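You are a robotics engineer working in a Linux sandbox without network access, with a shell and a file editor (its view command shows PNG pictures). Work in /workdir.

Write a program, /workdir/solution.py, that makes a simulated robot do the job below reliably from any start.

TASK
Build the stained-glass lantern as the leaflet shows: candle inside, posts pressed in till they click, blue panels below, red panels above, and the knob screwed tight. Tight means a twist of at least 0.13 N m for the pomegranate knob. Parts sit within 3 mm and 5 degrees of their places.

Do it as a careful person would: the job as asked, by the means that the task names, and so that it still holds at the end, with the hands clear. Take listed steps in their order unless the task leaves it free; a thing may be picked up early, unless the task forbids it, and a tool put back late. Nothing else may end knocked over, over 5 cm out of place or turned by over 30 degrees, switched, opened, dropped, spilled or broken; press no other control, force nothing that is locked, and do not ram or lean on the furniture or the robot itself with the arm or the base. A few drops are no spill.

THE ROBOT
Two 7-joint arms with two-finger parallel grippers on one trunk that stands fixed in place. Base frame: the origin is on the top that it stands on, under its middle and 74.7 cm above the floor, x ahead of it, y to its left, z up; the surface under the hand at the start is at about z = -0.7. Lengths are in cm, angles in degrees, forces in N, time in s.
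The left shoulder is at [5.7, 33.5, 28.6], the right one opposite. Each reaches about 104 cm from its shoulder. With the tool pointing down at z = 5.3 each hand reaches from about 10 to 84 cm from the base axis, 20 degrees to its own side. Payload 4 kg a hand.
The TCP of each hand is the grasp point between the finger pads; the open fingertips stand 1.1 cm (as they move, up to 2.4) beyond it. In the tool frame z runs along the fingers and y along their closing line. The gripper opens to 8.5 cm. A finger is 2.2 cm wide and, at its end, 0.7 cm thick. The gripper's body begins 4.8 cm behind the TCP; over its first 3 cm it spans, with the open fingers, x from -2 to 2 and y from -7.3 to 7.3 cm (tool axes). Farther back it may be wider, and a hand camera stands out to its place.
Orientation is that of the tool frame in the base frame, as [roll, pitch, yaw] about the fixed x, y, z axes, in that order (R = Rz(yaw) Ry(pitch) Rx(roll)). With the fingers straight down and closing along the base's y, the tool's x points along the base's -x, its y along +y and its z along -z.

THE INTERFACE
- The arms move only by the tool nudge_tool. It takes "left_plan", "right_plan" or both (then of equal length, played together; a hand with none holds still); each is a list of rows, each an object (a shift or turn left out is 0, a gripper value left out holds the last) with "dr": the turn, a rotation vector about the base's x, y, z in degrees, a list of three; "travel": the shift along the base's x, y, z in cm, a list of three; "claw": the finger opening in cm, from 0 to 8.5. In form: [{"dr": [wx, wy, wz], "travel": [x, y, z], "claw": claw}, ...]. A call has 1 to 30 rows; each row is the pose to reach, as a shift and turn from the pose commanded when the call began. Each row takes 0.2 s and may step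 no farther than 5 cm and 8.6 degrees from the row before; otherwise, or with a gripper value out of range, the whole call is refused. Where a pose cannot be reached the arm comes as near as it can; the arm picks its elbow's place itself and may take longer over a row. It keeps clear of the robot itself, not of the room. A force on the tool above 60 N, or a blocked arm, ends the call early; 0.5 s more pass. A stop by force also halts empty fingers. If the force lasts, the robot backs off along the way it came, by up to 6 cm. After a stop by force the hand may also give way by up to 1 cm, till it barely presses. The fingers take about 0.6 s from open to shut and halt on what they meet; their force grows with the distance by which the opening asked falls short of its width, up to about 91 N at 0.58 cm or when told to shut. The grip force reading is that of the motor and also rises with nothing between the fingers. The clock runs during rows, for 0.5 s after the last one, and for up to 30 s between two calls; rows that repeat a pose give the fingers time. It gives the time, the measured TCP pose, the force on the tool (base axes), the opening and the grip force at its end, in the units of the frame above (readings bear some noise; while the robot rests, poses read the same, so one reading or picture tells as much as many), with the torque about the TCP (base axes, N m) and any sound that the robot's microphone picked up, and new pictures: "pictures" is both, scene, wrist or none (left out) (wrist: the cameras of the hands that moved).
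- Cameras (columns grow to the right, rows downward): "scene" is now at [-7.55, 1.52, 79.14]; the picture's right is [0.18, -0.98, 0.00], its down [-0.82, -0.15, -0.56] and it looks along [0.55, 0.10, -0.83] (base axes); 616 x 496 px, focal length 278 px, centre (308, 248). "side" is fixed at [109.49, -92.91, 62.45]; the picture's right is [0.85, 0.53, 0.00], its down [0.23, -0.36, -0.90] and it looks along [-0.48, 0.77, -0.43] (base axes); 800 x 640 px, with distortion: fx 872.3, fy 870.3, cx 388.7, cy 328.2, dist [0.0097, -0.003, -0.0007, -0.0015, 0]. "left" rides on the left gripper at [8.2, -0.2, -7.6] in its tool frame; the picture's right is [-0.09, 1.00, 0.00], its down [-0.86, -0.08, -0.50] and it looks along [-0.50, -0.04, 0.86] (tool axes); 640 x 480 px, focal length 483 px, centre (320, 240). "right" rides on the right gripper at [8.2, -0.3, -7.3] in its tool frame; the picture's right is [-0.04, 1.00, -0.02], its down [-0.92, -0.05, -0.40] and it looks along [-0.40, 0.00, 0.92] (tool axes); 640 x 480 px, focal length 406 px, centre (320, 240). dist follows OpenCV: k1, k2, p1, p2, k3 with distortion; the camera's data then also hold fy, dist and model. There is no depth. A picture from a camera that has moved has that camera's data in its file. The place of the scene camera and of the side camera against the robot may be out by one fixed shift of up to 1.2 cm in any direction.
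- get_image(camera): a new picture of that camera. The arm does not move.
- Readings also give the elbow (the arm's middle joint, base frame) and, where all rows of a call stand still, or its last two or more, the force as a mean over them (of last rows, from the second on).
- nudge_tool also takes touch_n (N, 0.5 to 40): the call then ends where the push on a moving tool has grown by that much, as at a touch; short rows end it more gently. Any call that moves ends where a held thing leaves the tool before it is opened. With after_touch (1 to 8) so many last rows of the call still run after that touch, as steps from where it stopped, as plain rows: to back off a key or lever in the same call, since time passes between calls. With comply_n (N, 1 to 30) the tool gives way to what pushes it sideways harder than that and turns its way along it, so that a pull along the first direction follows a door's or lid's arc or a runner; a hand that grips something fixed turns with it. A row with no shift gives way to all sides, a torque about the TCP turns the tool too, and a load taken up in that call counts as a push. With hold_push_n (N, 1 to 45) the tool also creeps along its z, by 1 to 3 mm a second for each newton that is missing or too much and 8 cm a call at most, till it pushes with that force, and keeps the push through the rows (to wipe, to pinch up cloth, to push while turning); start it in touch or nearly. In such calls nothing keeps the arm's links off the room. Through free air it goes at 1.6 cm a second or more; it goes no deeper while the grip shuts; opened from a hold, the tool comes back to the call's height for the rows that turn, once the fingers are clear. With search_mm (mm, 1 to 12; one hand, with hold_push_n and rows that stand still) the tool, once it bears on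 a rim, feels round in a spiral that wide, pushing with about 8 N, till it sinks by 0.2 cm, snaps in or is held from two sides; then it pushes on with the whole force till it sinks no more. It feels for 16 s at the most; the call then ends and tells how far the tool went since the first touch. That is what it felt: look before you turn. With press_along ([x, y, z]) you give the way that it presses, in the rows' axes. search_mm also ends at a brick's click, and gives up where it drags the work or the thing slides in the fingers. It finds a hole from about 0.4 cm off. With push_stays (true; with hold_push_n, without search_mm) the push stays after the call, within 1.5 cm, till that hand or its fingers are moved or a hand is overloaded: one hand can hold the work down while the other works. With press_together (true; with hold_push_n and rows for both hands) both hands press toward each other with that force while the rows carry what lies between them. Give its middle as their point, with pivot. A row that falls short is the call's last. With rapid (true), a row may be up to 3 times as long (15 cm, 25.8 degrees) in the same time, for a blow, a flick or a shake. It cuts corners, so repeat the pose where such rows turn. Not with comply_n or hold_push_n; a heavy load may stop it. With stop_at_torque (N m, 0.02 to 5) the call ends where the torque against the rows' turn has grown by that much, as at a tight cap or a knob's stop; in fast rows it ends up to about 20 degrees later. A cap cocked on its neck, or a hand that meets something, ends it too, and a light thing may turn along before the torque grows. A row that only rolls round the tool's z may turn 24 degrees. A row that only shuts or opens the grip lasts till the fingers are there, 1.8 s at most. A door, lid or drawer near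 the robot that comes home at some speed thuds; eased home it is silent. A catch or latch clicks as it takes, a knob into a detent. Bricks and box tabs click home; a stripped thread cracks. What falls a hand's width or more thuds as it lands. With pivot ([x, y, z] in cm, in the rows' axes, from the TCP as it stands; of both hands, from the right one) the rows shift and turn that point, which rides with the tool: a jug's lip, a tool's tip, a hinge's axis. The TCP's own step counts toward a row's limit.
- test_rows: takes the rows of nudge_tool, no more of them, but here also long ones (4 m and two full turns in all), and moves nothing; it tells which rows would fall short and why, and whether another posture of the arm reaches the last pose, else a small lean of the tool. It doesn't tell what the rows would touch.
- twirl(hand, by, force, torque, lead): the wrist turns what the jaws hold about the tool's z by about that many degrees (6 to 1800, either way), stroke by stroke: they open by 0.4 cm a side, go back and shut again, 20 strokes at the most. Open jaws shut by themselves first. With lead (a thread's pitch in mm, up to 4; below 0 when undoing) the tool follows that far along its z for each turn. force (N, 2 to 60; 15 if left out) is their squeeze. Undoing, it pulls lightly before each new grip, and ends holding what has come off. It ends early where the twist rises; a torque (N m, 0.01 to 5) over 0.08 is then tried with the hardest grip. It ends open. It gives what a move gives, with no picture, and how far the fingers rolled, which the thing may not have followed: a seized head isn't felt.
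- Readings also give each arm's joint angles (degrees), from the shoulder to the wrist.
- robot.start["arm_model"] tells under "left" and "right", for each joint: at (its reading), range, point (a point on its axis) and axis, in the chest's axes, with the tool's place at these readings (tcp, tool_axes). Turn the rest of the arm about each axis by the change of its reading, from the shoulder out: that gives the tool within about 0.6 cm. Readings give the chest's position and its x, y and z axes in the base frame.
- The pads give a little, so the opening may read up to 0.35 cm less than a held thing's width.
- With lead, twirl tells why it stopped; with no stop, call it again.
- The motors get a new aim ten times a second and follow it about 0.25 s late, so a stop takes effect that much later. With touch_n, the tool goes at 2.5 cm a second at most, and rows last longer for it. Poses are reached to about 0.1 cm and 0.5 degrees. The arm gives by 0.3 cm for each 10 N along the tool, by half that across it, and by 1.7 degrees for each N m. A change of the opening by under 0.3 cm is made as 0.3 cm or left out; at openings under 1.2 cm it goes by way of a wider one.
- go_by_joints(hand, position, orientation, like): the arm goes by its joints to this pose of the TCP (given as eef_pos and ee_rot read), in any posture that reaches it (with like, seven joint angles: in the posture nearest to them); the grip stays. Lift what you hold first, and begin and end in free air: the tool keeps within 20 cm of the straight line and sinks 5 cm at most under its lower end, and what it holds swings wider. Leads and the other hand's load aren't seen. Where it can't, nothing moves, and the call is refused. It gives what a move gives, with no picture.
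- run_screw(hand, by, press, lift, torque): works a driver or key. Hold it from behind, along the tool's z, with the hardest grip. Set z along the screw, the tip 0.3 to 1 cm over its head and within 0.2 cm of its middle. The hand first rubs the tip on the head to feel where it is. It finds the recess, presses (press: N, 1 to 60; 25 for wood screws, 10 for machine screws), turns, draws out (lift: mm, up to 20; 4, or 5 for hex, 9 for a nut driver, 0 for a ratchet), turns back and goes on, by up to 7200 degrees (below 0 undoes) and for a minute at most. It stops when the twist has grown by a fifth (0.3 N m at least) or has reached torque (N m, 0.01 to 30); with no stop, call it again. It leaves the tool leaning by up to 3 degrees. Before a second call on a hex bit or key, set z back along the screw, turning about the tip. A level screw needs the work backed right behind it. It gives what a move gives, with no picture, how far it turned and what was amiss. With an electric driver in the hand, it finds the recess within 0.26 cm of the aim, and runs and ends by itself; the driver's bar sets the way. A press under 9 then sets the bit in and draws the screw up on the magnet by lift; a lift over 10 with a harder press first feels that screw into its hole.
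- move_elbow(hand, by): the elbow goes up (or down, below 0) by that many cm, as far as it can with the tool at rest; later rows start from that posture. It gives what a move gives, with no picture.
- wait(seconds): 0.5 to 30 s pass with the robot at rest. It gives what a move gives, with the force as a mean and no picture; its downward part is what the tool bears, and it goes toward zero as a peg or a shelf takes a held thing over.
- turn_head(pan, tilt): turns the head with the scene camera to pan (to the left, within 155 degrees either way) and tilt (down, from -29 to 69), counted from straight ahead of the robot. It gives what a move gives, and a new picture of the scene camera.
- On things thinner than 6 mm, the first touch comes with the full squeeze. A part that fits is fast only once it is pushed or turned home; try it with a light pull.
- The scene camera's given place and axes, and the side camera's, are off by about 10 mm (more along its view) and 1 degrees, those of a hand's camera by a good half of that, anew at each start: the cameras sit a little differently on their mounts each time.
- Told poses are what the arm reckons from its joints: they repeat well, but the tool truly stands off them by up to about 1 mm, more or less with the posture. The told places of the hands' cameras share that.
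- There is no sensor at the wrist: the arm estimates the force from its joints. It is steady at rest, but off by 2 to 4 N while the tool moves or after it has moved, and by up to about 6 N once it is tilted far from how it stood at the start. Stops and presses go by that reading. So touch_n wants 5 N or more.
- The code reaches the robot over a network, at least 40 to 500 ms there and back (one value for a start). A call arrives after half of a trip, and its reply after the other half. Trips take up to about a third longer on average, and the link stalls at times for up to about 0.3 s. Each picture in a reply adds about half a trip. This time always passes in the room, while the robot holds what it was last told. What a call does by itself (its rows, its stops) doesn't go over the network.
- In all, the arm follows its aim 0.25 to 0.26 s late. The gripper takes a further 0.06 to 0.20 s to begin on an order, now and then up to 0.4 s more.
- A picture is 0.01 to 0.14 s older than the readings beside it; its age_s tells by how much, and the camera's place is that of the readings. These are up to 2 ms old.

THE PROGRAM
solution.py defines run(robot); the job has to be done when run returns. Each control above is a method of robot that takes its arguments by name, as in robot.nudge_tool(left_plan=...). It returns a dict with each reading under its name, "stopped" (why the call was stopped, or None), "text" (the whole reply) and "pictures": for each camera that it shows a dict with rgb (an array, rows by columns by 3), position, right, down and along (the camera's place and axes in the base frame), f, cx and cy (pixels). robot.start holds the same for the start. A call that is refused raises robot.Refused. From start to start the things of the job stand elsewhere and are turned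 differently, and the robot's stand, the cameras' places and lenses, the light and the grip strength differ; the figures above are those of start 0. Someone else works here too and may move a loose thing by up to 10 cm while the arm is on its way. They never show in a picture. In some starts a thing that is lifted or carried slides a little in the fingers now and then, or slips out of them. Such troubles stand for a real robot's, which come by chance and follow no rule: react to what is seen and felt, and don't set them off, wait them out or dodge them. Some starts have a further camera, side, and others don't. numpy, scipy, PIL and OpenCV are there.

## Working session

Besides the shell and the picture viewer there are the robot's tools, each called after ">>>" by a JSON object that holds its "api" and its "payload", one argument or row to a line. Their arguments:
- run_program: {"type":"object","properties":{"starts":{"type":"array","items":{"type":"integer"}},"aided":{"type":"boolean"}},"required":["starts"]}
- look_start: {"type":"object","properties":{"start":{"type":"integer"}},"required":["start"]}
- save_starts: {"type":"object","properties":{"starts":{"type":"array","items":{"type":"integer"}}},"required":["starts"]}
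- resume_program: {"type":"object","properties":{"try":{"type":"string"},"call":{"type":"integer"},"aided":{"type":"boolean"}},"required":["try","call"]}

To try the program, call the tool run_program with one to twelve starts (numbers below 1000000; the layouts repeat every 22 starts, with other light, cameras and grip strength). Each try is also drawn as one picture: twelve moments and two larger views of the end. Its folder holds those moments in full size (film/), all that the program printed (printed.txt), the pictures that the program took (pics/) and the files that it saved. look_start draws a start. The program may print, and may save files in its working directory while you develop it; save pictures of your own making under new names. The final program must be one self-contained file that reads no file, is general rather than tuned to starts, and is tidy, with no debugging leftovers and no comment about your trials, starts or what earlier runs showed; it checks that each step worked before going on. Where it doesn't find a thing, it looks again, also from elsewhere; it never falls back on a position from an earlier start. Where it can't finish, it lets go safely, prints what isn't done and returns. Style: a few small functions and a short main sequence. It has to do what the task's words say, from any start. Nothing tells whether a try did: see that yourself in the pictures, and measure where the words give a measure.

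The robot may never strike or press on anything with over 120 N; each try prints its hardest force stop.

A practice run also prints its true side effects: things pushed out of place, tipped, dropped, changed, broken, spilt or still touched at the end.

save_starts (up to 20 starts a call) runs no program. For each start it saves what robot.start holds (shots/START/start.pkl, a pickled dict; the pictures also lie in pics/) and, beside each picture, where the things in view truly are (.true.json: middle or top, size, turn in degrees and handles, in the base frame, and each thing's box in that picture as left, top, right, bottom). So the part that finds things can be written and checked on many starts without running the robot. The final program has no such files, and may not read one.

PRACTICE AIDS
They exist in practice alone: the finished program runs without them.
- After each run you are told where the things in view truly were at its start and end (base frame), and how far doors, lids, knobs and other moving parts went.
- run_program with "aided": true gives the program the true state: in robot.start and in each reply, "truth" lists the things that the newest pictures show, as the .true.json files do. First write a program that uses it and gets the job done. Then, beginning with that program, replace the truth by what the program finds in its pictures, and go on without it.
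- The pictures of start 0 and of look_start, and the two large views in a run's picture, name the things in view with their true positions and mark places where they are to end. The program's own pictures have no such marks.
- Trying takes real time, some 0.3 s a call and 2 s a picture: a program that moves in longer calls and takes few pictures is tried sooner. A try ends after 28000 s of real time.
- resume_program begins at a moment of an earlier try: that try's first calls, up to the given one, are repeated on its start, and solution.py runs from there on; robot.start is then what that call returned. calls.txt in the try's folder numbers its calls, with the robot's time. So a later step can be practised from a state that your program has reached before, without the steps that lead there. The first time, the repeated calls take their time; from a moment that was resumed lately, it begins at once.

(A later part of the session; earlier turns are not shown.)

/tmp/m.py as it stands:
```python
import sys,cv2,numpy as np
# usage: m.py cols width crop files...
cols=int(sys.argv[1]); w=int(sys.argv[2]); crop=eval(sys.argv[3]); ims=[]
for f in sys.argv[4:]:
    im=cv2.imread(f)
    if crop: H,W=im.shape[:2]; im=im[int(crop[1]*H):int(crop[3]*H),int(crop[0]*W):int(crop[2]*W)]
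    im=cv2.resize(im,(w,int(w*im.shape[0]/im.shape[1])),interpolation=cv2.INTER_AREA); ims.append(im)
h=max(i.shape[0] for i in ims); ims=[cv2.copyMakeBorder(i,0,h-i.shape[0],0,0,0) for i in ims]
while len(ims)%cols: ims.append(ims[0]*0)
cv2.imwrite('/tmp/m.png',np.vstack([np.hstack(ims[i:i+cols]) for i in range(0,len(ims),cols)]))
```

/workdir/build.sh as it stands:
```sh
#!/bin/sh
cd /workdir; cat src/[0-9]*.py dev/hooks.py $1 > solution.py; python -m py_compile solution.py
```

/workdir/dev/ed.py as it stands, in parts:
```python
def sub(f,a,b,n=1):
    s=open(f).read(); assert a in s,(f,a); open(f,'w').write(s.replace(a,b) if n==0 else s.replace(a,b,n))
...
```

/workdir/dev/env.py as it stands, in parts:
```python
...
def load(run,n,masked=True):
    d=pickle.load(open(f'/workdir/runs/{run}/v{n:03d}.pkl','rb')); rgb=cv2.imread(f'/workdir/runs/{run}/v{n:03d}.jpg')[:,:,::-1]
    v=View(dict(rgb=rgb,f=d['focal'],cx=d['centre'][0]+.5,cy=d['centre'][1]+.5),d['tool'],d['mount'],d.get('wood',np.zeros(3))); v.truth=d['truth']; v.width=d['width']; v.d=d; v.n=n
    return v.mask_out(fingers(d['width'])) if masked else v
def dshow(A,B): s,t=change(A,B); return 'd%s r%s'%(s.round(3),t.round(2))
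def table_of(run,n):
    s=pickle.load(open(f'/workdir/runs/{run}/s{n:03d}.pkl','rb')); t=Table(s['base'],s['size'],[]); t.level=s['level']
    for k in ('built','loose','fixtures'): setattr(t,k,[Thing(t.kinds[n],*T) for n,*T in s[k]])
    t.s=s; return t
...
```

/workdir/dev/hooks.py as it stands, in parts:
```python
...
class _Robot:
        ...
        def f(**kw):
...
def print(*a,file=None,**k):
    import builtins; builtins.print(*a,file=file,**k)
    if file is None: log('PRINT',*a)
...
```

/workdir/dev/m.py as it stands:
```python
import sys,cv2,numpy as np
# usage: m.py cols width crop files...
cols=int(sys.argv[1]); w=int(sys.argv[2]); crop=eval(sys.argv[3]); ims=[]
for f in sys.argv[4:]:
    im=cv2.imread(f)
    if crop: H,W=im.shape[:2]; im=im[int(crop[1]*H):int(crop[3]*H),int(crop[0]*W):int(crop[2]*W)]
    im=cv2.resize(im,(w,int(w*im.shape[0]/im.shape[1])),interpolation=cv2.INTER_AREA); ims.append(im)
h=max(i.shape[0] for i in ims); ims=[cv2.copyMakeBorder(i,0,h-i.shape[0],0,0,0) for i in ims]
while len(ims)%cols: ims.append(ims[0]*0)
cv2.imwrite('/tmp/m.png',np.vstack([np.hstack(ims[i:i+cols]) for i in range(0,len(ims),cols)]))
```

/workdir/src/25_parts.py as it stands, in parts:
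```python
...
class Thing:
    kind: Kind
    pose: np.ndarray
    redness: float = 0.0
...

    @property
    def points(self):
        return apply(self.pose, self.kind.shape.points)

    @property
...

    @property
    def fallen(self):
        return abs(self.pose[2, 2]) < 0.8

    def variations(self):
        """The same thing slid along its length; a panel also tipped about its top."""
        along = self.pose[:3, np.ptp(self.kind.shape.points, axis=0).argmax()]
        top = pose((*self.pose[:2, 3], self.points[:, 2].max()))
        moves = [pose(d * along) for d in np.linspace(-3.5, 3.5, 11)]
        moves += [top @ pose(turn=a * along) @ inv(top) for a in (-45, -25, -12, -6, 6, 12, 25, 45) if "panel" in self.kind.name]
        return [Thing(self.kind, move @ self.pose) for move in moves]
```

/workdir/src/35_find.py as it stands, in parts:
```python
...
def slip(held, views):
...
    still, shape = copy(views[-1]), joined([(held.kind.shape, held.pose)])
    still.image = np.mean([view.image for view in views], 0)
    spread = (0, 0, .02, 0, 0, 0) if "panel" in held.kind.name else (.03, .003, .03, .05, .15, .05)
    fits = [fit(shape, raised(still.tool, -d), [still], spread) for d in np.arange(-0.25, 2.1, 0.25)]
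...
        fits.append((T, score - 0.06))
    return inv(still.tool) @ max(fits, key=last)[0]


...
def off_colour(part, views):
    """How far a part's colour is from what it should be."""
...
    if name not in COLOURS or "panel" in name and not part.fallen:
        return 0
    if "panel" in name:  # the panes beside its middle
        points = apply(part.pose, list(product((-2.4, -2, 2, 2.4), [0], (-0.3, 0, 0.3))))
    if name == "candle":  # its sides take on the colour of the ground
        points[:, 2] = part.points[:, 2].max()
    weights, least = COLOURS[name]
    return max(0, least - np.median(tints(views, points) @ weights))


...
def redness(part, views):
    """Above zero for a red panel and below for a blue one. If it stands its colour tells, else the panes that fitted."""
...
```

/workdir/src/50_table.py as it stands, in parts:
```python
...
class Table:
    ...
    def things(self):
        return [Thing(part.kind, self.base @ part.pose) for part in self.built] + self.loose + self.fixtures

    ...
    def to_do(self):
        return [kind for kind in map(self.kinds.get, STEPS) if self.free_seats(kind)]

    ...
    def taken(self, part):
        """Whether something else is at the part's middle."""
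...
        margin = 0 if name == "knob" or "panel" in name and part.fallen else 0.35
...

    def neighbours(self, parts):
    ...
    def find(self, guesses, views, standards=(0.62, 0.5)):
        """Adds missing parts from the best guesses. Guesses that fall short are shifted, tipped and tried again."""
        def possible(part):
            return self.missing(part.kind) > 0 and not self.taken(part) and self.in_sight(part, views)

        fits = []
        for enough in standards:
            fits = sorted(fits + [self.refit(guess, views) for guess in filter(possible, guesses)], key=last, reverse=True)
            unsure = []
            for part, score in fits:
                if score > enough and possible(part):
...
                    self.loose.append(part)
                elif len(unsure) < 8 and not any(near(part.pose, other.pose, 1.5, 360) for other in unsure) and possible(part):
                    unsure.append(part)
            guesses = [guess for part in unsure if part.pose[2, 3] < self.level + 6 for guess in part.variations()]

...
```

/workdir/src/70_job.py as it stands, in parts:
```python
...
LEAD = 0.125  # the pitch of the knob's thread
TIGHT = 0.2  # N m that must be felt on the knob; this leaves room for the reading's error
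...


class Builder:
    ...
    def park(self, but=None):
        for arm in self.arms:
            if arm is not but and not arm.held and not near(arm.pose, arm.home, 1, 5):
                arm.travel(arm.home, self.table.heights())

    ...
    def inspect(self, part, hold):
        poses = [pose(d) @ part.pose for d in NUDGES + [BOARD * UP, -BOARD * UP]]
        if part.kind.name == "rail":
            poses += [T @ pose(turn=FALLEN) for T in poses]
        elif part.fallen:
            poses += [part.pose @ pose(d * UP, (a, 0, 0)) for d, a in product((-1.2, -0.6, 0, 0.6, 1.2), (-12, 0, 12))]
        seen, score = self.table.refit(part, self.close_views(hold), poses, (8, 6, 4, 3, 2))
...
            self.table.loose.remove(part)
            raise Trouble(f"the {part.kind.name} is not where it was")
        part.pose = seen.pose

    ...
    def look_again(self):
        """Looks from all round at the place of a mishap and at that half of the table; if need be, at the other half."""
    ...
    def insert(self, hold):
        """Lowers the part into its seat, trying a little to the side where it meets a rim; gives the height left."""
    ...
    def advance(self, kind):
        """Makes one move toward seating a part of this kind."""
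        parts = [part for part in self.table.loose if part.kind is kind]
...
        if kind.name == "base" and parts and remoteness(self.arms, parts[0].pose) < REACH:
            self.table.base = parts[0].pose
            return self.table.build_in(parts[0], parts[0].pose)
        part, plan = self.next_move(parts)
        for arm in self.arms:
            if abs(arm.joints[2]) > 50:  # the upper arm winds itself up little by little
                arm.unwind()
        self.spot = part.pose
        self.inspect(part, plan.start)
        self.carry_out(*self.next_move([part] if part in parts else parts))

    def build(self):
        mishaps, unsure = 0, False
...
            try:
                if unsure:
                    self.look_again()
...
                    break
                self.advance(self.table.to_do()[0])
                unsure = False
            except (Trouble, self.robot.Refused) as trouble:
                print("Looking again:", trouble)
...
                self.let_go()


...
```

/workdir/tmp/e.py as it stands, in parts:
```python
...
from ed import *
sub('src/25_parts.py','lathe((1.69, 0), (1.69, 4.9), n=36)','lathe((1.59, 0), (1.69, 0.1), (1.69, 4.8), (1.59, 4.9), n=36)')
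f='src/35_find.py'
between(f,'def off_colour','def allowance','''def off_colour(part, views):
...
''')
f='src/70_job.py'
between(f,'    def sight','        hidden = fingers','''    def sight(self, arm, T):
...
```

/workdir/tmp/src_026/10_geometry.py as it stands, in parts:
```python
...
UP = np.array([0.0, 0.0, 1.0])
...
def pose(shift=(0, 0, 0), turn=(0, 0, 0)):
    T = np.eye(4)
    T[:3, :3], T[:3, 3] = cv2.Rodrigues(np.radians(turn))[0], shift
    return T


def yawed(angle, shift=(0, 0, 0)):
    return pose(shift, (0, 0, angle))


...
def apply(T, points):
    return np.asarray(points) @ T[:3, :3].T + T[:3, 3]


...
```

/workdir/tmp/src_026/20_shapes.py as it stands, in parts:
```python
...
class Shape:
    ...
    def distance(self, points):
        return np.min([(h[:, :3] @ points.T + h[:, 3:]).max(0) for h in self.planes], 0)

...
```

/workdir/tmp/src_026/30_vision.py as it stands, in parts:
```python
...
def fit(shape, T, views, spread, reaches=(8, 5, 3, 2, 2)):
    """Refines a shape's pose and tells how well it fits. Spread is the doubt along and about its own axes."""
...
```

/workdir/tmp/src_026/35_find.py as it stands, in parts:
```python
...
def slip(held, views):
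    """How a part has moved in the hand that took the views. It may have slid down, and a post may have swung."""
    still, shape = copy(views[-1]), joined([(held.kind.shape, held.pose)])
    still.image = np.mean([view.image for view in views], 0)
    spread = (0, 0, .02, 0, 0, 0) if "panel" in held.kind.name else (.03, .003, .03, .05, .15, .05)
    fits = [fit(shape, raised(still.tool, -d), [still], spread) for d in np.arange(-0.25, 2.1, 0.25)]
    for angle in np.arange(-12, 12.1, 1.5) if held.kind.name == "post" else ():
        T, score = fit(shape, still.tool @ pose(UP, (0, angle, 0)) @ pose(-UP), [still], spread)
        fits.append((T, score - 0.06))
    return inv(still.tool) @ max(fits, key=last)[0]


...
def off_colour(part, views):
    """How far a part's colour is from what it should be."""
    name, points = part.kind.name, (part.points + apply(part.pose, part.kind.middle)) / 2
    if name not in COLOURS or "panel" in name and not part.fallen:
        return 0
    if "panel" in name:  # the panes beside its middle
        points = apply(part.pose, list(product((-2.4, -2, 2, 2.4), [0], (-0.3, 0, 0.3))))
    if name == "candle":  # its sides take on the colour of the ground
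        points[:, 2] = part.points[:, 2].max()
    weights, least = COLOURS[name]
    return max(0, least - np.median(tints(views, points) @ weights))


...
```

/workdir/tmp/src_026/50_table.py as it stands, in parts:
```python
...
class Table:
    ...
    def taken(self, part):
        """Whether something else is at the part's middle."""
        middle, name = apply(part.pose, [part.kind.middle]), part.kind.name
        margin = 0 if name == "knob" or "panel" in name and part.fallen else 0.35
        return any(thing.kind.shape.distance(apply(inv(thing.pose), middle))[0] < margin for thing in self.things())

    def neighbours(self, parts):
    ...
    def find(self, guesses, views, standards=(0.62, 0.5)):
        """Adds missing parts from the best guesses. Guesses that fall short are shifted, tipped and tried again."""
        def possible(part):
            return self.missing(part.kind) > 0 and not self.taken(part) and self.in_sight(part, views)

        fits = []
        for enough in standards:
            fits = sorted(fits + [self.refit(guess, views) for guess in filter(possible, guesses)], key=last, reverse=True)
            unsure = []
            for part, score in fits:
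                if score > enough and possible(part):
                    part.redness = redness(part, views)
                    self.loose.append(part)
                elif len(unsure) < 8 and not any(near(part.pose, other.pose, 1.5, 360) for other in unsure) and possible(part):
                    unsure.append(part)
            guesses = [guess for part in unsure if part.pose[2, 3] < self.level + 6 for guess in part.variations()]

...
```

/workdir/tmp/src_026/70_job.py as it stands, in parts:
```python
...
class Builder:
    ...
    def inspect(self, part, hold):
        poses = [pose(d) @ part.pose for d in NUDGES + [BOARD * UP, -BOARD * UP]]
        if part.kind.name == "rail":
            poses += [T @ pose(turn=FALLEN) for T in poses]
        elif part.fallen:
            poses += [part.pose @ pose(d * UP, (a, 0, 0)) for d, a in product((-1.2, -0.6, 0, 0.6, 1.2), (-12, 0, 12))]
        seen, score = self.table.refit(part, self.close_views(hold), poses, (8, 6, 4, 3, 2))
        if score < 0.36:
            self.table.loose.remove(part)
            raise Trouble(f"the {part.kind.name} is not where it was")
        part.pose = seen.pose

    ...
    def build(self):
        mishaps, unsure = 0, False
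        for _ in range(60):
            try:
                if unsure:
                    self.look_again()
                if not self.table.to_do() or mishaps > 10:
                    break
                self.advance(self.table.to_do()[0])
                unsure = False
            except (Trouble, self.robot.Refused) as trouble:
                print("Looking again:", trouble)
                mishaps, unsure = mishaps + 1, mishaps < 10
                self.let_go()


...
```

View /tmp/m.png

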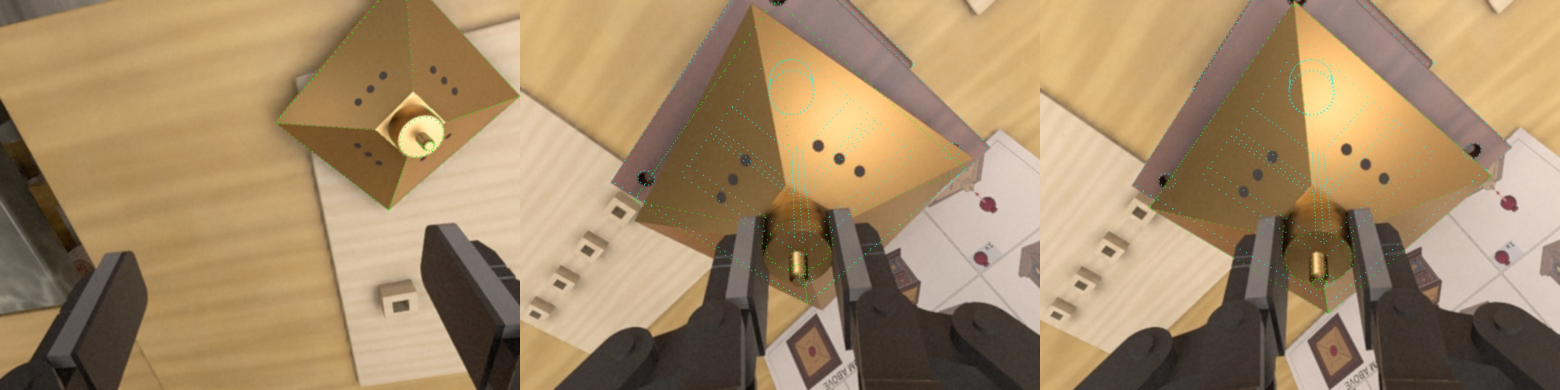

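```bash
cd /workdir && export OMP_NUM_THREADS=1 OPENBLAS_NUM_THREADS=1; diff -rq src tmp/src_026; python dev/stats.py runs/02[0-4]_* | grep inspect; python - <<'E'
import sys; sys.path.insert(0,'dev')
from ed import *
sub('src/35_find.py','It may have slid down, and a post may have swung."""','It may have slid down, a post swung, the roof spun."""')
sub('src/35_find.py','''    for angle in np.arange(-12, 12.1, 1.5) if held.kind.name == "post" else ():
        T, score = fit(shape, still.tool @ pose(UP, (0, angle, 0)) @ pose(-UP), [still], spread)
''','''    pivot = {"post": pose(UP, (90, 0, 0)), "roof": held.pose}.get(held.kind.name)
    for angle in () if pivot is None else np.arange(-12, 12.1, 1.5):
        T, score = fit(shape, still.tool @ pivot @ yawed(angle) @ inv(pivot), [still], spread)
''')
sub('src/50_table.py','''        return any(thing.kind.shape.distance(apply(inv(thing.pose), middle))[0] < margin for thing in self.things())
''','''        return any(thing.kind.shape.distance(apply(inv(thing.pose), [part.middle]))[0] < margin
                   or "panel" in name and norm(thing.middle - part.middle) < 1.4 for thing in self.things())
''')
sub('src/50_table.py','''        middle, name = apply(part.pose, [part.kind.middle]), part.kind.name
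''','''        name = part.kind.name
''')
sub('src/35_find.py','(part.points + apply(part.pose, part.kind.middle)) / 2','(part.points + part.middle) / 2')
sub('src/25_parts.py','''    redness: float = 0.0

''','''    redness: float = 0.0
    doubtful: bool = False

''')
sub('src/25_parts.py','''    @property
    def fallen(self):''','''    @property
    def middle(self):
        return apply(self.pose, self.kind.middle)

    @property
    def fallen(self):''')
sub('src/50_table.py','''                    part.redness = redness(part, views)
''','''                    part.redness, part.doubtful = redness(part, views), score < standards[0]
''')
sub('src/70_job.py','''        parts = [part for part in self.table.loose if part.kind is kind]
''','''        parts = [part for part in self.table.loose if part.kind is kind]
        parts = [part for part in parts if not part.doubtful] or parts
''')
sub('src/70_job.py','if score < 0.36:','if score < 0.42:')
sub('src/70_job.py','range(60):','range(80):')
sub('src/70_job.py','mishaps > 10:','mishaps > PATIENCE:')
sub('src/70_job.py','mishaps < 10','mishaps < PATIENCE')
sub('src/70_job.py','''reading's error
''','''reading's error
PATIENCE = 15  # mishaps after which the job is given up
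''')
E
cat > tmp/a3.py <<'E'
import sys,re; sys.path.insert(0,'dev')
from env import *
for d in sorted(glob.glob('runs/02[56]*')):
    R=d[5:]; ns=[int(f[-7:-4]) if f[-8]=='v' else int(f[-8:-4]) for f in glob.glob(d+'/v*.pkl')]
    ns=[n for n in sorted(ns) if (h:=pickle.load(open(f'{d}/v{n:03d}.pkl','rb'))['held']) and h[0]=='roof']
    for a,b in zip(ns[::2],ns[1::2]):
        t=table_of(R,int(sorted(glob.glob(d+'/s*.pkl'))[0][-7:-4])); V=[load(R,a),load(R,b)]
        print(R,b,dshow(np.eye(4),slip(Thing(t.kinds['roof'],V[1].d['held'][1]),V)))
E
python tmp/a3.py
```

```text
inspect    base       n  3 med 0.76 0.74@44:80 0.76@30:79 0.82@53:80 | z -0.07 -0.04 -0.02
inspect    blue panel n 52 med 0.80 0.21@30:392 0.45@30:319 0.52@30:438 0.72@23:230 | z -0.72 0.01 0.06
inspect    candle     n 18 med 0.52 0.35@50:77 0.39@63:79 0.39@50:216 0.45@23:76 | z -0.72 -0.01 0.02
inspect    frame      n 12 med 0.83 0.80@65:513 0.80@30:644 0.81@49:650 0.81@63:546 | z -0.04 -0.01 0.05
inspect    knob       n 52 med 0.49 0.42@63:589 0.46@30:854 0.46@30:914 0.47@30:1118 | z -0.17 0.00 0.08
inspect    post       n 48 med 0.75 0.63@30:160 0.63@23:141 0.66@61:148 0.67@23:98 | z 0.01 0.08 0.15
inspect    rail       n 63 med 0.76 0.51@49:361 0.52@49:383 0.52@30:481 0.53@61:687 | z -0.57 -0.05 0.13
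inspect    red panel  n 45 med 0.81 0.60@49:606 0.75@63:480 0.76@23:457 0.76@50:619 | z -0.13 0.01 0.09
inspect    roof       n  9 med 0.75 0.66@23:501 0.72@30:665 0.73@63:567 0.74@46:488 | z -0.01 0.07 0.16
025_start48 1004 d[ 0.007  0.003 -0.03 ] r[-0.09  0.02 -0.  ]
025_start51 778 d[-0.06  -0.002 -0.016] r[ 0.06 -0.08 -0.03]
026_start55 567 d[ 0.016  0.    -0.055] r[-0.01  0.02 -0.05]
026_start56 536 d[ 0.005  0.002 -0.03 ] r[-0.07 -0.02  0.06]
026_start57 706 d[ 0.021 -0.001 -0.045] r[ 0.07 -0.   -5.97]
026_start57 776 d[ 0.011  0.    -0.005] r[-0.04 -0.06 -0.01]
026_start60 614 d[-0.034 -0.    -0.077] r[ 0.01 -0.06 -0.03]
026_start62 522 d[ 0.028 -0.    -0.007] r[ 0.01  0.08 -0.07]
026_start64 527 d[-0.027  0.    -0.053] r[-0.   -0.06  0.01]
026_start83 697 d[ 0.003 -0.003 -0.016] r[ 0.1   0.02 -0.01]
```

```bash
cd /workdir && sed -i 's/if score < 0.42:$/if score < 0.36:/' src/70_job.py && grep -n "score < 0.36" src/70_job.py && cat > tmp/r.py <<'E'
RESUME='/workdir/runs/026_start59/s186.pkl'
def resumed(b):
    _N[0]=198; t=b.table
    t.loose.remove(min(t.loose,key=lambda p:norm(p.pose[:3,3]-[65.7,-42.9,3.9]))); b.spot=b.arms[1].pose
    b.look_again(); b.build(); b.park(); print('to do',[k.name for k in b.table.to_do()])
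E
./build.sh tmp/r.py; diff -r tmp/src_026 src | head -80
```

```text
61:        if score < 0.36:
diff -r tmp/src_026/25_parts.py src/25_parts.py
101a102
>     doubtful: bool = False
105a107,110
> 
>     @property
>     def middle(self):
>         return apply(self.pose, self.kind.middle)
diff -r tmp/src_026/35_find.py src/35_find.py
51c51
<     """How a part has moved in the hand that took the views. It may have slid down, and a post may have swung."""
---
>     """How a part has moved in the hand that took the views. It may have slid down, a post swung, the roof spun."""
56,57c56,58
<     for angle in np.arange(-12, 12.1, 1.5) if held.kind.name == "post" else ():
<         T, score = fit(shape, still.tool @ pose(UP, (0, angle, 0)) @ pose(-UP), [still], spread)
---
>     pivot = {"post": pose(UP, (90, 0, 0)), "roof": held.pose}.get(held.kind.name)
>     for angle in () if pivot is None else np.arange(-12, 12.1, 1.5):
>         T, score = fit(shape, still.tool @ pivot @ yawed(angle) @ inv(pivot), [still], spread)
70c71
<     name, points = part.kind.name, (part.points + apply(part.pose, part.kind.middle)) / 2
---
>     name, points = part.kind.name, (part.points + part.middle) / 2
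diff -r tmp/src_026/50_table.py src/50_table.py
39c39
<         middle, name = apply(part.pose, [part.kind.middle]), part.kind.name
---
>         name = part.kind.name
41c41,42
<         return any(thing.kind.shape.distance(apply(inv(thing.pose), middle))[0] < margin for thing in self.things())
---
>         return any(thing.kind.shape.distance(apply(inv(thing.pose), [part.middle]))[0] < margin
>                    or "panel" in name and norm(thing.middle - part.middle) < 1.4 for thing in self.things())
146c147
<                     part.redness = redness(part, views)
---
>                     part.redness, part.doubtful = redness(part, views), score < standards[0]
diff -r tmp/src_026/70_job.py src/70_job.py
6a7
> PATIENCE = 15  # mishaps after which the job is given up
267a269
>         parts = [part for part in parts if not part.doubtful] or parts
281c283
<         for _ in range(60):
---
>         for _ in range(80):
285c287
<                 if not self.table.to_do() or mishaps > 10:
---
>                 if not self.table.to_do() or mishaps > PATIENCE:
291c293
<                 mishaps, unsure = mishaps + 1, mishaps < 10
---
>                 mishaps, unsure = mishaps + 1, mishaps < PATIENCE
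```

>>> {"api": "resume_program", "payload": {
  "try": "026_start59",
  "call": 198,
  "aided": true
}}

```text
start 59: the program ran to its end; ended at 4314 s after 1339 calls; force stops 0; side effects: none; picture: runs/027_start59/film.png
truly, at the start (base frame, cm): lantern base middle [46.9, -8.5, 1.1], turned 79.0 degrees; lantern candle middle [43.5, 30.2, 3.0], turned 73.0 degrees; blue lattice panel middle [49.2, -41.6, 3.9], turned -95.0 degrees; red lattice panel middle [60.2, -42.5, 3.9], turned -95.0 degrees; cross rail middle [43.9, -29.0, 1.0], turned -66.0 degrees; blue lattice panel middle [65.8, -43.0, 3.9], turned -95.0 degrees; red lattice panel middle [63.4, -27.9, 3.9], turned -99.0 degrees; cross rail middle [35.6, -29.5, 0.3], turned -101.0 degrees; blue lattice panel middle [57.1, -29.0, 3.9], turned -92.0 degrees; red lattice panel middle [52.5, -26.8, 3.9], turned -100.0 degrees; cross rail middle [30.0, -43.7, 0.3], turned -20.0 degrees; blue lattice panel middle [52.4, -42.1, 3.9], turned -83.0 degrees; red lattice panel middle [66.9, -29.5, 3.9], turned -95.0 degrees; cross rail middle [39.2, -50.2, 0.3], turned 166.0 degrees; top frame middle [69.8, 15.3, 1.1], turned 108.0 degrees; lantern roof middle [66.0, 34.1, 3.7], turned 70.0 degrees
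truly, at the end (base frame, cm): lantern base middle [46.7, -8.5, 1.1], turned 72.0 degrees; lantern candle middle [46.8, -8.6, 3.6], turned -10.0 degrees; blue lattice panel middle [51.6, -10.2, 6.1], turned 72.0 degrees; red lattice panel middle [48.3, -3.6, 14.2], turned 162.0 degrees; cross rail middle [51.6, -10.1, 10.2], turned 72.0 degrees; blue lattice panel middle [45.1, -13.5, 6.1], turned 162.0 degrees; red lattice panel middle [45.1, -13.4, 14.2], turned 162.0 degrees; cross rail middle [41.8, -6.9, 10.2], turned -108.0 degrees; blue lattice panel middle [41.9, -6.9, 6.1], turned 72.0 degrees; red lattice panel middle [41.8, -7.0, 14.2], turned 72.0 degrees; cross rail middle [48.3, -3.6, 10.2], turned -18.0 degrees; blue lattice panel middle [48.3, -3.6, 6.1], turned -18.0 degrees; red lattice panel middle [51.6, -10.1, 14.2], turned -108.0 degrees; cross rail middle [45.1, -13.5, 10.2], turned 162.0 degrees; top frame middle [46.7, -8.5, 18.4], turned 71.0 degrees; lantern roof middle [46.7, -8.5, 21.5], turned -20.0 degrees
Looking again: the blue panel is not where it was
Looking again: the hand missed the blue panel
Looking again: no blue panel is found where a hand can take it
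Looking again: a part slipped from the left hand
Looking again: no knob is found where a hand can take it
Looking again: no knob is found where a hand can take it
Looking again: no knob is found where a hand can take it
Looking again: no knob is found where a hand can take it
Looking again: no knob is found where a hand can take it
Looking again: no knob is found where a hand can take it
Looking again: no knob is found where a hand can take it
Looking again: no knob is found where a hand can take it
Looking again: the knob did not come tight
Looking again: no knob is found where a hand can take it
Looking again: no knob is found where a hand can take it
to do []
calls 1537 wall 4938
```

```bash
cd /workdir && grep -E "plan |TROUBLE in adv|review" runs/027_start59/log.txt | sed -E 's/review \[[0-9, ]+\]/review/' | grep -v -E "(rail|red panel) SEAT grasp" | cut -c1-230
```

```text
239  588   review missing {} base [46.87 -8.40 -0.33] y79.2 t0.0 [('red panel', '[49.06 -26.43 1.69] y85.9 t72.1'), ('blue panel', '[57.21 -29.60 2.16] y84.5 t65.9'), ('blue panel', '[64.26 12.42 4.14] y111.6 t35.0')]
247  623   plan right blue panel SEAT grasp [0.00 0.00 4.59] y180.0 t0.0 open 1.3 from [49.20 -41.55 3.89] y85.2 t0.0 to [51.94 -9.37 6.08] y-100.8 t0.0
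271  688   plan right blue panel SEAT grasp [0.00 0.00 4.59] y180.0 t0.0 open 2.5 from [52.41 -42.04 3.89] y97.5 t0.0 to [47.77 -3.34 6.08] y169.3 t0.0
294  750   plan right red panel RELAY grasp [0.00 0.00 4.07] y180.0 t0.0 open 2.5 from [63.37 -27.85 3.89] y-98.8 t0.0 to [42.00 -40.00 3.89] y180.0 t0.0
306  785   plan right rail RELAY grasp [1.25 0.00 2.10] y180.0 t10.0 open 2.0 from [43.96 -28.84 1.02] y113.8 t0.0 to [42.00 12.00 1.02] y-90.0 t0.0
319  823   plan right red panel SLIDE grasp [-0.01 2.89 0.90] y-90.0 t72.6 open 1.5 from [49.15 -26.05 1.68] y87.9 t72.6 to [49.25 -23.55 1.58] y86.4 t82.2
328  849   plan right blue panel SLIDE grasp [0.10 2.76 -1.24] y90.0 t65.9 open 1.5 from [57.21 -29.60 2.16] y84.5 t65.9 to [56.21 -29.52 1.70] y84.9 t90.0
340  878   plan right blue panel SEAT HANDOVER grasp [3.36 1.45 0.00] y180.0 t90.0 open 7.7 from [56.16 -29.56 2.38] y-94.8 t89.8 to [45.85 -13.48 6.08] y169.2 t0.0
378  976   TROUBLE in advance the blue panel is not where it was
419 1089   review missing {} base [46.91 -8.47 -0.33] y79.1 t0.0 [('blue panel', '[59.37 74.52 3.23] y86.8 t3.4')]
426 1122   plan left blue panel SEAT grasp [0.00 0.00 4.59] y180.0 t0.0 open 2.5 from [59.32 74.01 2.50] y-93.4 t2.5 to [41.83 -7.50 6.08] y79.1 t0.0
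431 1132   TROUBLE in advance the hand missed the blue panel
471 1254   review missing {} base [46.91 -8.48 -0.33] y79.2 t0.0 [('blue panel', '[52.79 -9.51 3.53] y79.2 t9.8')]
471 1255   TROUBLE in advance no blue panel is found where a hand can take it
517 1426   review missing {} base [46.86 -8.42 -0.33] y79.1 t0.0 [('red panel', '[41.06 -36.39 0.67] y169.2 t90.0'), ('blue panel', '[56.10 -28.79 1.98] y84.9 t88.9')]
521 1455   plan right blue panel SEAT HANDOVER grasp [3.36 1.45 0.00] y180.0 t90.0 open 7.7 from [56.10 -28.79 1.89] y-95.1 t89.8 to [41.79 -7.44 6.08] y79.1 t0.0
724 1979   plan right red panel SEAT HANDOVER grasp [-3.55 1.53 0.00] y-170.0 t90.0 open 7.7 from [40.50 -36.86 0.67] y170.4 t90.0 to [45.53 -13.46 14.19] y167.7 t0.0
761 2075   plan right red panel SLIDE grasp [0.03 2.92 0.79] y-90.0 t74.9 open 1.5 from [48.30 -23.73 1.57] y86.2 t74.9 to [49.80 -23.83 1.69] y85.0 t89.9
773 2102   plan right red panel SEAT HANDOVER grasp [-3.36 1.45 0.00] y180.0 t90.0 open 7.7 from [49.50 -23.60 1.83] y86.4 t89.8 to [41.60 -7.37 14.19] y77.6 t0.0
811 2198   plan left frame SEAT grasp [0.00 5.20 2.60] y-0.0 t0.0 open 4.5 from [69.79 15.23 0.43] y18.3 t0.0 to [46.70 -8.48 17.71] y-12.3 t0.0
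832 2247   plan left roof SEAT grasp [0.23 0.23 6.45] y-135.0 t10.0 open 4.4 from [66.01 34.06 0.43] y160.3 t0.0 to [46.66 -8.49 18.24] y77.6 t0.0
853 2296   plan left knob SEAT grasp [0.00 0.00 2.66] y180.0 t0.0 open 4.8 from [47.19 22.13 0.43] y148.4 t0.0 to [46.67 -8.53 23.55] y137.6 t0.0
860 2314   TROUBLE in advance a part slipped from the left hand
902 2429   review missing {} base [46.65 -8.42 -0.33] y77.7 t0.0 
902 2429   TROUBLE in advance no knob is found where a hand can take it
944 2551   review missing {} base [46.68 -8.51 -0.33] y77.6 t0.0 
944 2552   TROUBLE in advance no knob is found where a hand can take it
985 2675   review missing {'knob': 1} base [46.70 -8.51 -0.33] y77.6 t0.0 
1014 2783   review missing {'knob': 1} base [46.67 -8.46 -0.33] y77.5 t0.0 
1014 2783   TROUBLE in advance no knob is found where a hand can take it
1056 2918   review missing {} base [46.69 -8.50 -0.33] y77.6 t0.0 
1056 2919   TROUBLE in advance no knob is found where a hand can take it
1097 3056   review missing {} base [46.68 -8.51 -0.33] y77.6 t0.0 
1097 3056   TROUBLE in advance no knob is found where a hand can take it
1138 3188   review missing {} base [46.68 -8.49 -0.33] y77.6 t0.0 
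1138 3188   TROUBLE in advance no knob is found where a hand can take it
1179 3318   review missing {} base [46.69 -8.50 -0.33] y77.6 t0.0 
1179 3318   TROUBLE in advance no knob is found where a hand can take it
1220 3460   review missing {} base [46.68 -8.50 -0.33] y77.6 t0.0 
1220 3460   TROUBLE in advance no knob is found where a hand can take it
1260 3594   review missing {} base [46.68 -8.51 -0.33] y77.6 t0.0 
1267 3631   plan left knob RELAY grasp [-0.62 0.00 2.74] y180.0 t20.0 open 4.8 from [51.16 0.31 -0.33] y-94.9 t0.0 to [58.00 8.00 0.43] y180.0 t0.0
1279 3664   plan left knob SEAT grasp [0.00 0.00 2.66] y180.0 t0.0 open 4.8 from [58.30 8.48 0.43] y149.3 t0.0 to [46.68 -8.51 23.55] y137.6 t0.0
1293 3743   TROUBLE in advance the knob did not come tight
1335 3857   review missing {'knob': 1} base [46.65 -8.42 -0.33] y77.7 t0.0 []
1363 3957   review missing {} base [46.66 -8.46 -0.33] y77.5 t0.0 
1371 4005   TROUBLE in advance no knob is found where a hand can take it
1412 4101   review missing {} base [46.69 -8.50 -0.33] y77.7 t0.0 
1423 4155   TROUBLE in advance no knob is found where a hand can take it
1463 4248   review missing {} base [46.69 -8.51 -0.33] y77.6 t0.0 
1467 4300   plan left knob RELAY grasp [-1.58 0.00 2.23] y180.0 t60.0 open 4.8 from [53.75 39.43 1.50] y-32.6 t70.8 to [54.00 40.00 1.07] y63.4 t90.0
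1483 4354   plan left knob RELAY grasp [-1.17 0.00 2.59] y180.0 t40.0 open 4.8 from [54.29 40.08 0.88] y96.8 t81.9 to [54.00 40.00 -0.33] y150.0 t0.0
1495 4388   plan left knob SEAT grasp [0.00 0.00 2.66] y180.0 t0.0 open 4.8 from [53.99 40.11 -0.33] y177.8 t0.0 to [46.69 -8.51 23.55] y137.6 t0.0
```

View /workdir/runs/027_start59/film.png

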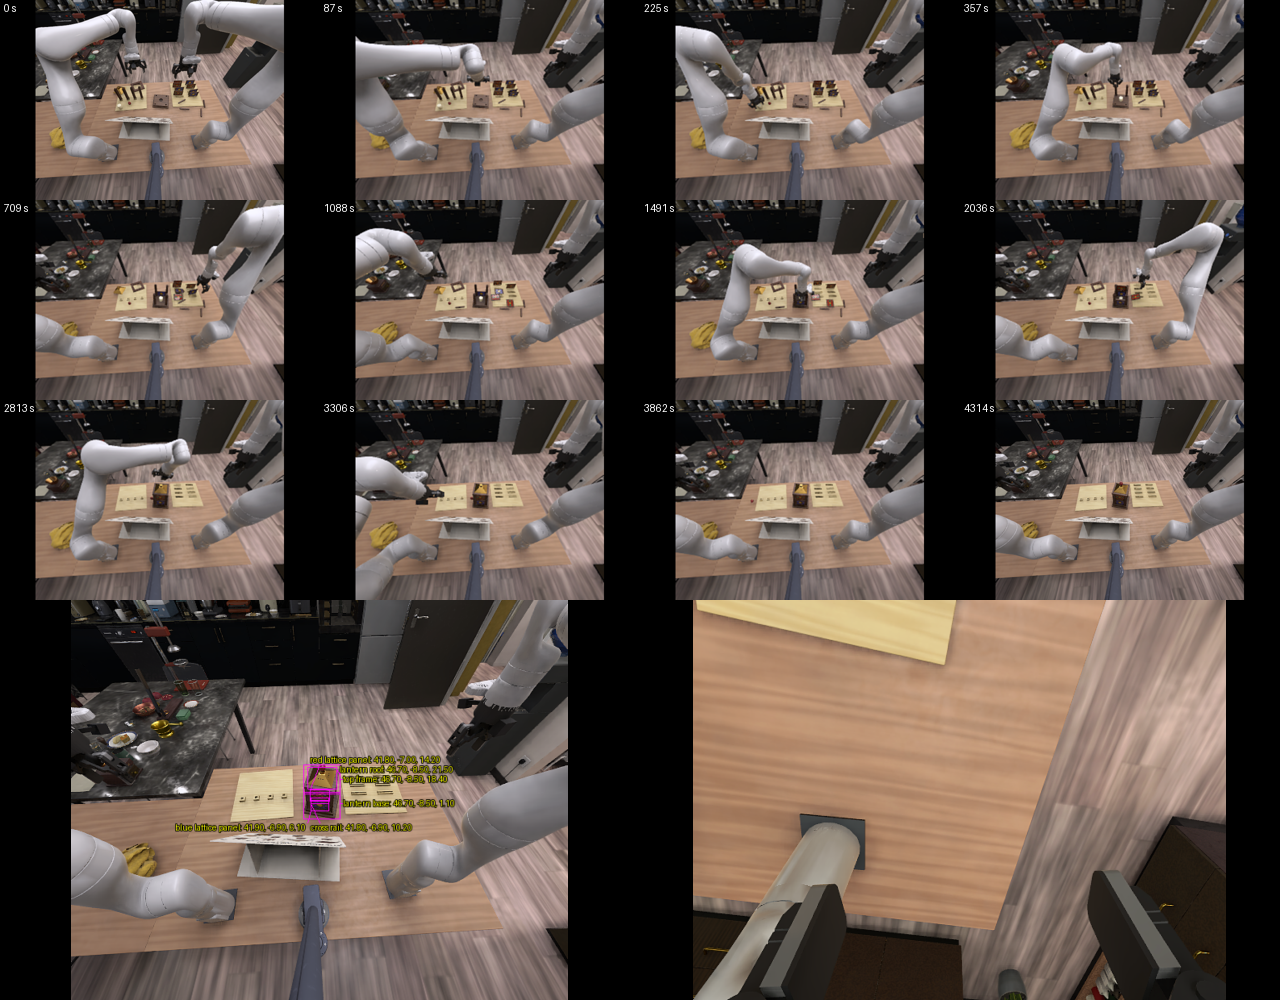

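```bash
cd /workdir && awk '($1>=853 && $1<=860) || ($1>=1260 && $1<=1293) || ($1>=1363 && $1<=1371)|| ($1>=1412 && $1<=1423) || $1>=1463' runs/027_start59/log.txt | cut -c1-260 | grep -v -E "go_by|review"; ls runs/027_start59/o12* runs/027_start59/o13* runs/027_start59/o14* runs/027_start59/o15* | xargs -n1 basename | tr '\n' ' '
```

```text
853 2295   fit inspect 0.60 d[ 0.04 -0.07  0.04] r[-0.   0.   2.4] [0.6  0.59 0.59]
853 2296   plan left knob SEAT grasp [0.00 0.00 2.66] y180.0 t0.0 open 4.8 from [47.19 22.13 0.43] y148.4 t0.0 to [46.67 -8.53 23.55] y137.6 t0.0
855 2301     l  {'touch_n': 7} [47.18, 22.05, 3.06] F [1.3, 1.0, -0.7] M 0.02 w 4.85 0.0 
856 2302     l  {} [47.19, 22.05, 3.06] F [1.2, 0.9, -0.6] M 0.01 w 2.83 52.2 
858 2309     l  {} [46.84, -0.9, 30.08] F [-0.7, 0.9, 0.2] M -0.1 w 0.0 37.2 heard: thud / stopped in row 13: the held thing left the tool; the commanded pose is now the measured one
859 2313     l  {} [46.82, -0.91, 30.05] F [-0.1, 1.0, 1.4] M -0.06 w 4.85 0.0 
860 2314   TROUBLE in carry_out a part slipped from the left hand
860 2314   TROUBLE in advance a part slipped from the left hand
860 2314 PRINT Looking again: a part slipped from the left hand
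1260 3594 ADVANCE knob [  9   1 -66 102  30  71 -80] [14  1 46 89  0 91 43]
1267 3630   fit inspect 0.43 d[-0.15 -0.15  0.02] r[-0.  -0.   0.4] [0.43 0.43 0.43]
1267 3631   plan left knob RELAY grasp [-0.62 0.00 2.74] y180.0 t20.0 open 4.8 from [51.16 0.31 -0.33] y-94.9 t0.0 to [58.00 8.00 0.43] y180.0 t0.0
1269 3638     l  {'touch_n': 7} [51.26, 0.94, 2.42] F [2.5, 0.9, 1.4] M 0.1 w 4.85 0.1 
1270 3639     l  {} [51.27, 0.94, 2.45] F [2.3, 0.7, 1.8] M 0.1 w 2.95 51.3 
1273 3651     l  {'touch_n': 6} [58.62, 7.98, 3.26] F [-1.0, 0.0, 1.3] M 0.13 w 2.95 51.9 stopped in row 16: touch
1273 3651    left [-0.02 -0.02  0.05] of 2.0
1274 3653     l  {} [58.62, 7.98, 3.25] F [-0.7, -0.1, 0.7] M 0.13 w 4.75 0.1 
1275 3655 ADVANCE knob [ 20  68  -2  35  -6  95 -21] [14  1 46 89  0 91 43]
1279 3663   fit inspect 0.40 d[-0.3  -0.48  0.01] r[ 0.   0.  -0.7] [0.4 0.4 0.4]
1279 3664   plan left knob SEAT grasp [0.00 0.00 2.66] y180.0 t0.0 open 4.8 from [58.30 8.48 0.43] y149.3 t0.0 to [46.68 -8.51 23.55] y137.6 t0.0
1281 3668     l  {'touch_n': 7} [58.29, 8.49, 3.08] F [-0.7, 1.2, 0.8] M -0.1 w 4.85 0.0 
1282 3670     l  {} [58.3, 8.48, 3.11] F [-1.1, 0.8, 0.5] M -0.07 w 2.81 51.2 
1288 3683   fit sight 0.25 d[-0.    0.01  0.75] r[-0.  0.  0.] [0.24 0.23 0.22]
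1288 3683   fit sight 0.63 d[-0.03 -0.01  0.  ] r[ 0.   0.  -0.2] [0.63 0.63 0.63]
1290 3691     l  {'touch_n': 6} [46.69, -8.5, 27.38] F [-2.0, 0.3, 1.4] M -0.06 w 2.81 51.7 stopped in row 12: touch
1290 3691    left [0.   0.04 0.65] of 2.1
1291 3736     l twirl {'hand': 'left', 'by': 360, 'force': 15, 'lead': 1.25, 'torque': 0.2} [46.67, -8.58, 27.11] F [-1.0, -0.1, 1.5] M -0.01 w 0.0 41.9 heard: thud / fingers rolled: 180.0 / strokes: 2 / stopped: the grip shut on nothing
1292 3742     l  {} [46.68, -8.53, 27.03] F [-0.4, -1.0, 1.0] M -0.07 w 4.85 0.0 
1293 3743   TROUBLE in carry_out the knob did not come tight
1293 3743   TROUBLE in advance the knob did not come tight
1293 3743 PRINT Looking again: the knob did not come tight
1363 3957 ADVANCE knob [ 21 -14 -48 109  17  68 -70] [115  -1 150  89   0  90  45]
1371 4005   fit inspect 0.69 d[ 0.11 -0.03  0.01] r[ 1.9 -1.  -0.9] [0.68 0.67 0.67]
1371 4005   TROUBLE in advance no knob is found where a hand can take it
1371 4005 PRINT Looking again: no knob is found where a hand can take it
1412 4101 ADVANCE knob [ 17   0 -58 102  30  70 -79] [67 -2 98 89  2 90 42]
1423 4155   fit inspect 0.70 d[ 0.06 -0.02  0.02] r[ 2.  -1.4 -1.4] [0.7 0.7 0.7]
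1423 4155   TROUBLE in advance no knob is found where a hand can take it
1423 4155 PRINT Looking again: no knob is found where a hand can take it
1463 4248 ADVANCE knob [ 43   6 -32  97  32  71 -80] [-24   1   8  88   0  90  42]
1467 4288   fit inspect 0.65 d[ 0.07 -0.05  0.04] r[ 1.1 -0.4  0.1] [0.65 0.65 0.65]
1467 4300   plan left knob RELAY grasp [-1.58 0.00 2.23] y180.0 t60.0 open 4.8 from [53.75 39.43 1.50] y-32.6 t70.8 to [54.00 40.00 1.07] y63.4 t90.0
1469 4312     l  {'touch_n': 7} [51.4, 40.46, 2.25] F [1.0, 1.2, -0.9] M -0.22 w 4.85 0.1 
1470 4314     l  {} [51.4, 40.45, 2.26] F [1.1, 1.2, -0.8] M -0.21 w 2.83 52.3 
1473 4327     l  {'touch_n': 6} [52.51, 41.6, 2.71] F [1.9, -0.3, 1.7] M -0.05 w 2.83 51.2 stopped in row 14: touch
1473 4327    left [0.04 0.07 0.08] of 2.0
1474 4329     l  {} [52.52, 41.6, 2.7] F [2.1, -0.6, 1.2] M -0.06 w 4.75 0.1 
1475 4331 ADVANCE knob [107 -55 120 117  41  25  40] [-24   1   8  88   0  90  42]
1483 4353   fit inspect 0.63 d[ 0.17 -0.26 -0.15] r[ 2.  -8.  -6.1] [0.63 0.63 0.63]
1483 4354   plan left knob RELAY grasp [-1.17 0.00 2.59] y180.0 t40.0 open 4.8 from [54.29 40.08 0.88] y96.8 t81.9 to [54.00 40.00 -0.33] y150.0 t0.0
1485 4361     l  {'touch_n': 7} [52.62, 41.71, 2.44] F [-1.0, 1.3, -2.3] M -0.14 w 4.85 0.0 
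1486 4363     l  {} [52.64, 41.74, 2.39] F [-0.5, 0.7, -1.6] M -0.09 w 2.83 51.5 
1489 4377     l  {'touch_n': 6} [54.96, 39.45, 2.31] F [-1.4, 1.9, 1.8] M 0.04 w 2.83 51.5 stopped in row 15: touch
1489 4377    left [-0.05  0.03  0.11] of 2.0
1490 4378     l  {} [54.96, 39.45, 2.3] F [-1.2, 1.8, 1.1] M 0.05 w 4.8 0.1 
1491 4380 ADVANCE knob [ 13  73  30  41  -7 104  36] [-24   1   8  88   0  90  42]
1495 4388   fit inspect 0.64 d[ 0.07 -0.09 -0.01] r[ 0.  -0.  -2.2] [0.63 0.63 0.63]
1495 4388   plan left knob SEAT grasp [0.00 0.00 2.66] y180.0 t0.0 open 4.8 from [53.99 40.11 -0.33] y177.8 t0.0 to [46.69 -8.51 23.55] y137.6 t0.0
1497 4393     l  {'touch_n': 7} [54.05, 40.11, 2.41] F [1.0, -2.4, 1.2] M 0.08 w 4.8 0.0 
1498 4395     l  {} [54.06, 40.11, 2.43] F [0.9, -2.4, 1.3] M 0.08 w 2.83 51.8 
1504 4410   fit sight 0.61 d[-0.01  0.    0.23] r[-0. -0.  0.] [0.49 0.27 0.22]
1504 4410   fit sight 0.58 d[-0.07  0.07  0.  ] r[-0.  -0.  -0.1] [0.58 0.58 0.58]
1506 4421     l  {'touch_n': 6} [46.76, -8.7, 27.07] F [-0.6, -0.4, 1.4] M 0.06 w 2.83 52.3 stopped in row 12: touch
1506 4421    left [ 0.08 -0.08  0.78] of 2.1
1507 4500     l twirl {'hand': 'left', 'by': 360, 'force': 15, 'lead': 1.25, 'torque': 0.2} [46.74, -8.65, 27.06] F [-0.2, 0.0, 0.3] M -0.08 w 4.15 0.1 fingers rolled: 360.0 / strokes: 4
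1508 4501     l  {} [46.75, -8.71, 27.06] F [0.8, 0.2, 0.8] M 0.0 w 4.15 0.0 
1510 4566     l twirl {'hand': 'left', 'by': 360, 'force': 15, 'lead': 1.25, 'torque': 0.2} [46.59, -8.52, 26.95] F [0.0, 0.4, 0.6] M -0.05 w 4.13 0.1 fingers rolled: 360.0 / strokes: 3
1513 4630     l twirl {'hand': 'left', 'by': 360, 'force': 15, 'lead': 1.25, 'torque': 0.2} [46.76, -8.41, 26.7] F [-0.1, -0.6, 0.5] M 0.03 w 4.13 0.0 fingers rolled: 360.0 / strokes: 3
1516 4696     l twirl {'hand': 'left', 'by': 360, 'force': 15, 'lead': 1.25, 'torque': 0.2} [46.73, -8.56, 26.54] F [-0.8, 0.6, 1.0] M -0.02 w 4.13 0.0 fingers rolled: 360.0 / strokes: 3
1519 4765     l twirl {'hand': 'left', 'by': 360, 'force': 15, 'lead': 1.25, 'torque': 0.2} [46.76, -8.45, 26.6] F [0.2, 0.3, 1.1] M -0.13 w 4.13 0.1 fingers rolled: 360.0 / strokes: 3
1522 4834     l twirl {'hand': 'left', 'by': 360, 'force': 15, 'lead': 1.25, 'torque': 0.2} [46.82, -8.7, 26.31] F [0.2, -0.2, -0.5] M -0.02 w 4.13 0.1 fingers rolled: 360.0 / strokes: 3
1525 4907     l twirl {'hand': 'left', 'by': 360, 'force': 15, 'lead': 1.25, 'torque': 0.2} [46.71, -8.65, 26.18] F [0.1, -0.9, -0.7] M -0.11 w 4.08 0.1 fingers rolled: 245.0 / strokes: 4 / stopped: the twist at the wrist rose to the torque asked for
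1526 4908     l  {} [46.71, -8.66, 26.17] F [0.2, -1.1, -0.9] M -0.09 w 4.08 0.1 
1528 4913     l  {} [46.7, -8.62, 26.29] F [0.3, -0.3, -0.5] M 0.13 w 2.81 51.7 
1529 4924     l  {} [46.7, -8.62, 26.29] F [-0.1, -0.5, 1.3] M 0.59 w 2.81 52.4 
1530 4928     l  {} [46.7, -8.62, 26.28] F [0.7, -0.6, 2.0] M 0.17 w 4.03 0.0 
1530 4928   TORQUE True
1531 4928     l  {} [46.7, -8.61, 26.28] F [0.7, -0.6, 1.9] M 0.17 w 4.85 0.0 
1536 4935   fit check_seat 0.57 d[-0.06 -0.05  0.13] r[ 0.2 -0.6 -0. ] 
1537 4938 PRINT to do []
1537 4938 PRINT calls 1537 wall 4938
o1265_inspect.jpg o1267_inspect.jpg o1277_inspect.jpg o1279_inspect.jpg o1286_sight.jpg o1288_sight.jpg o1369_inspect.jpg o1371_inspect.jpg o1421_inspect.jpg o1423_inspect.jpg o1465_inspect.jpg o1467_inspect.jpg o1481_inspect.jpg o1483_inspect.jpg o1493_inspect.jpg o1495_inspect.jpg o1502_sight.jpg o1504_sight.jpg o1534_check_seat.jpg o1536_check_seat.jpg 
```

```bash
cd /workdir && python dev/m.py 3 560 None runs/027_start59/o{1265_inspect,1279_inspect,1288_sight,1504_sight,1371_inspect,1495_inspect}.jpg
```

```text
(no output)
```

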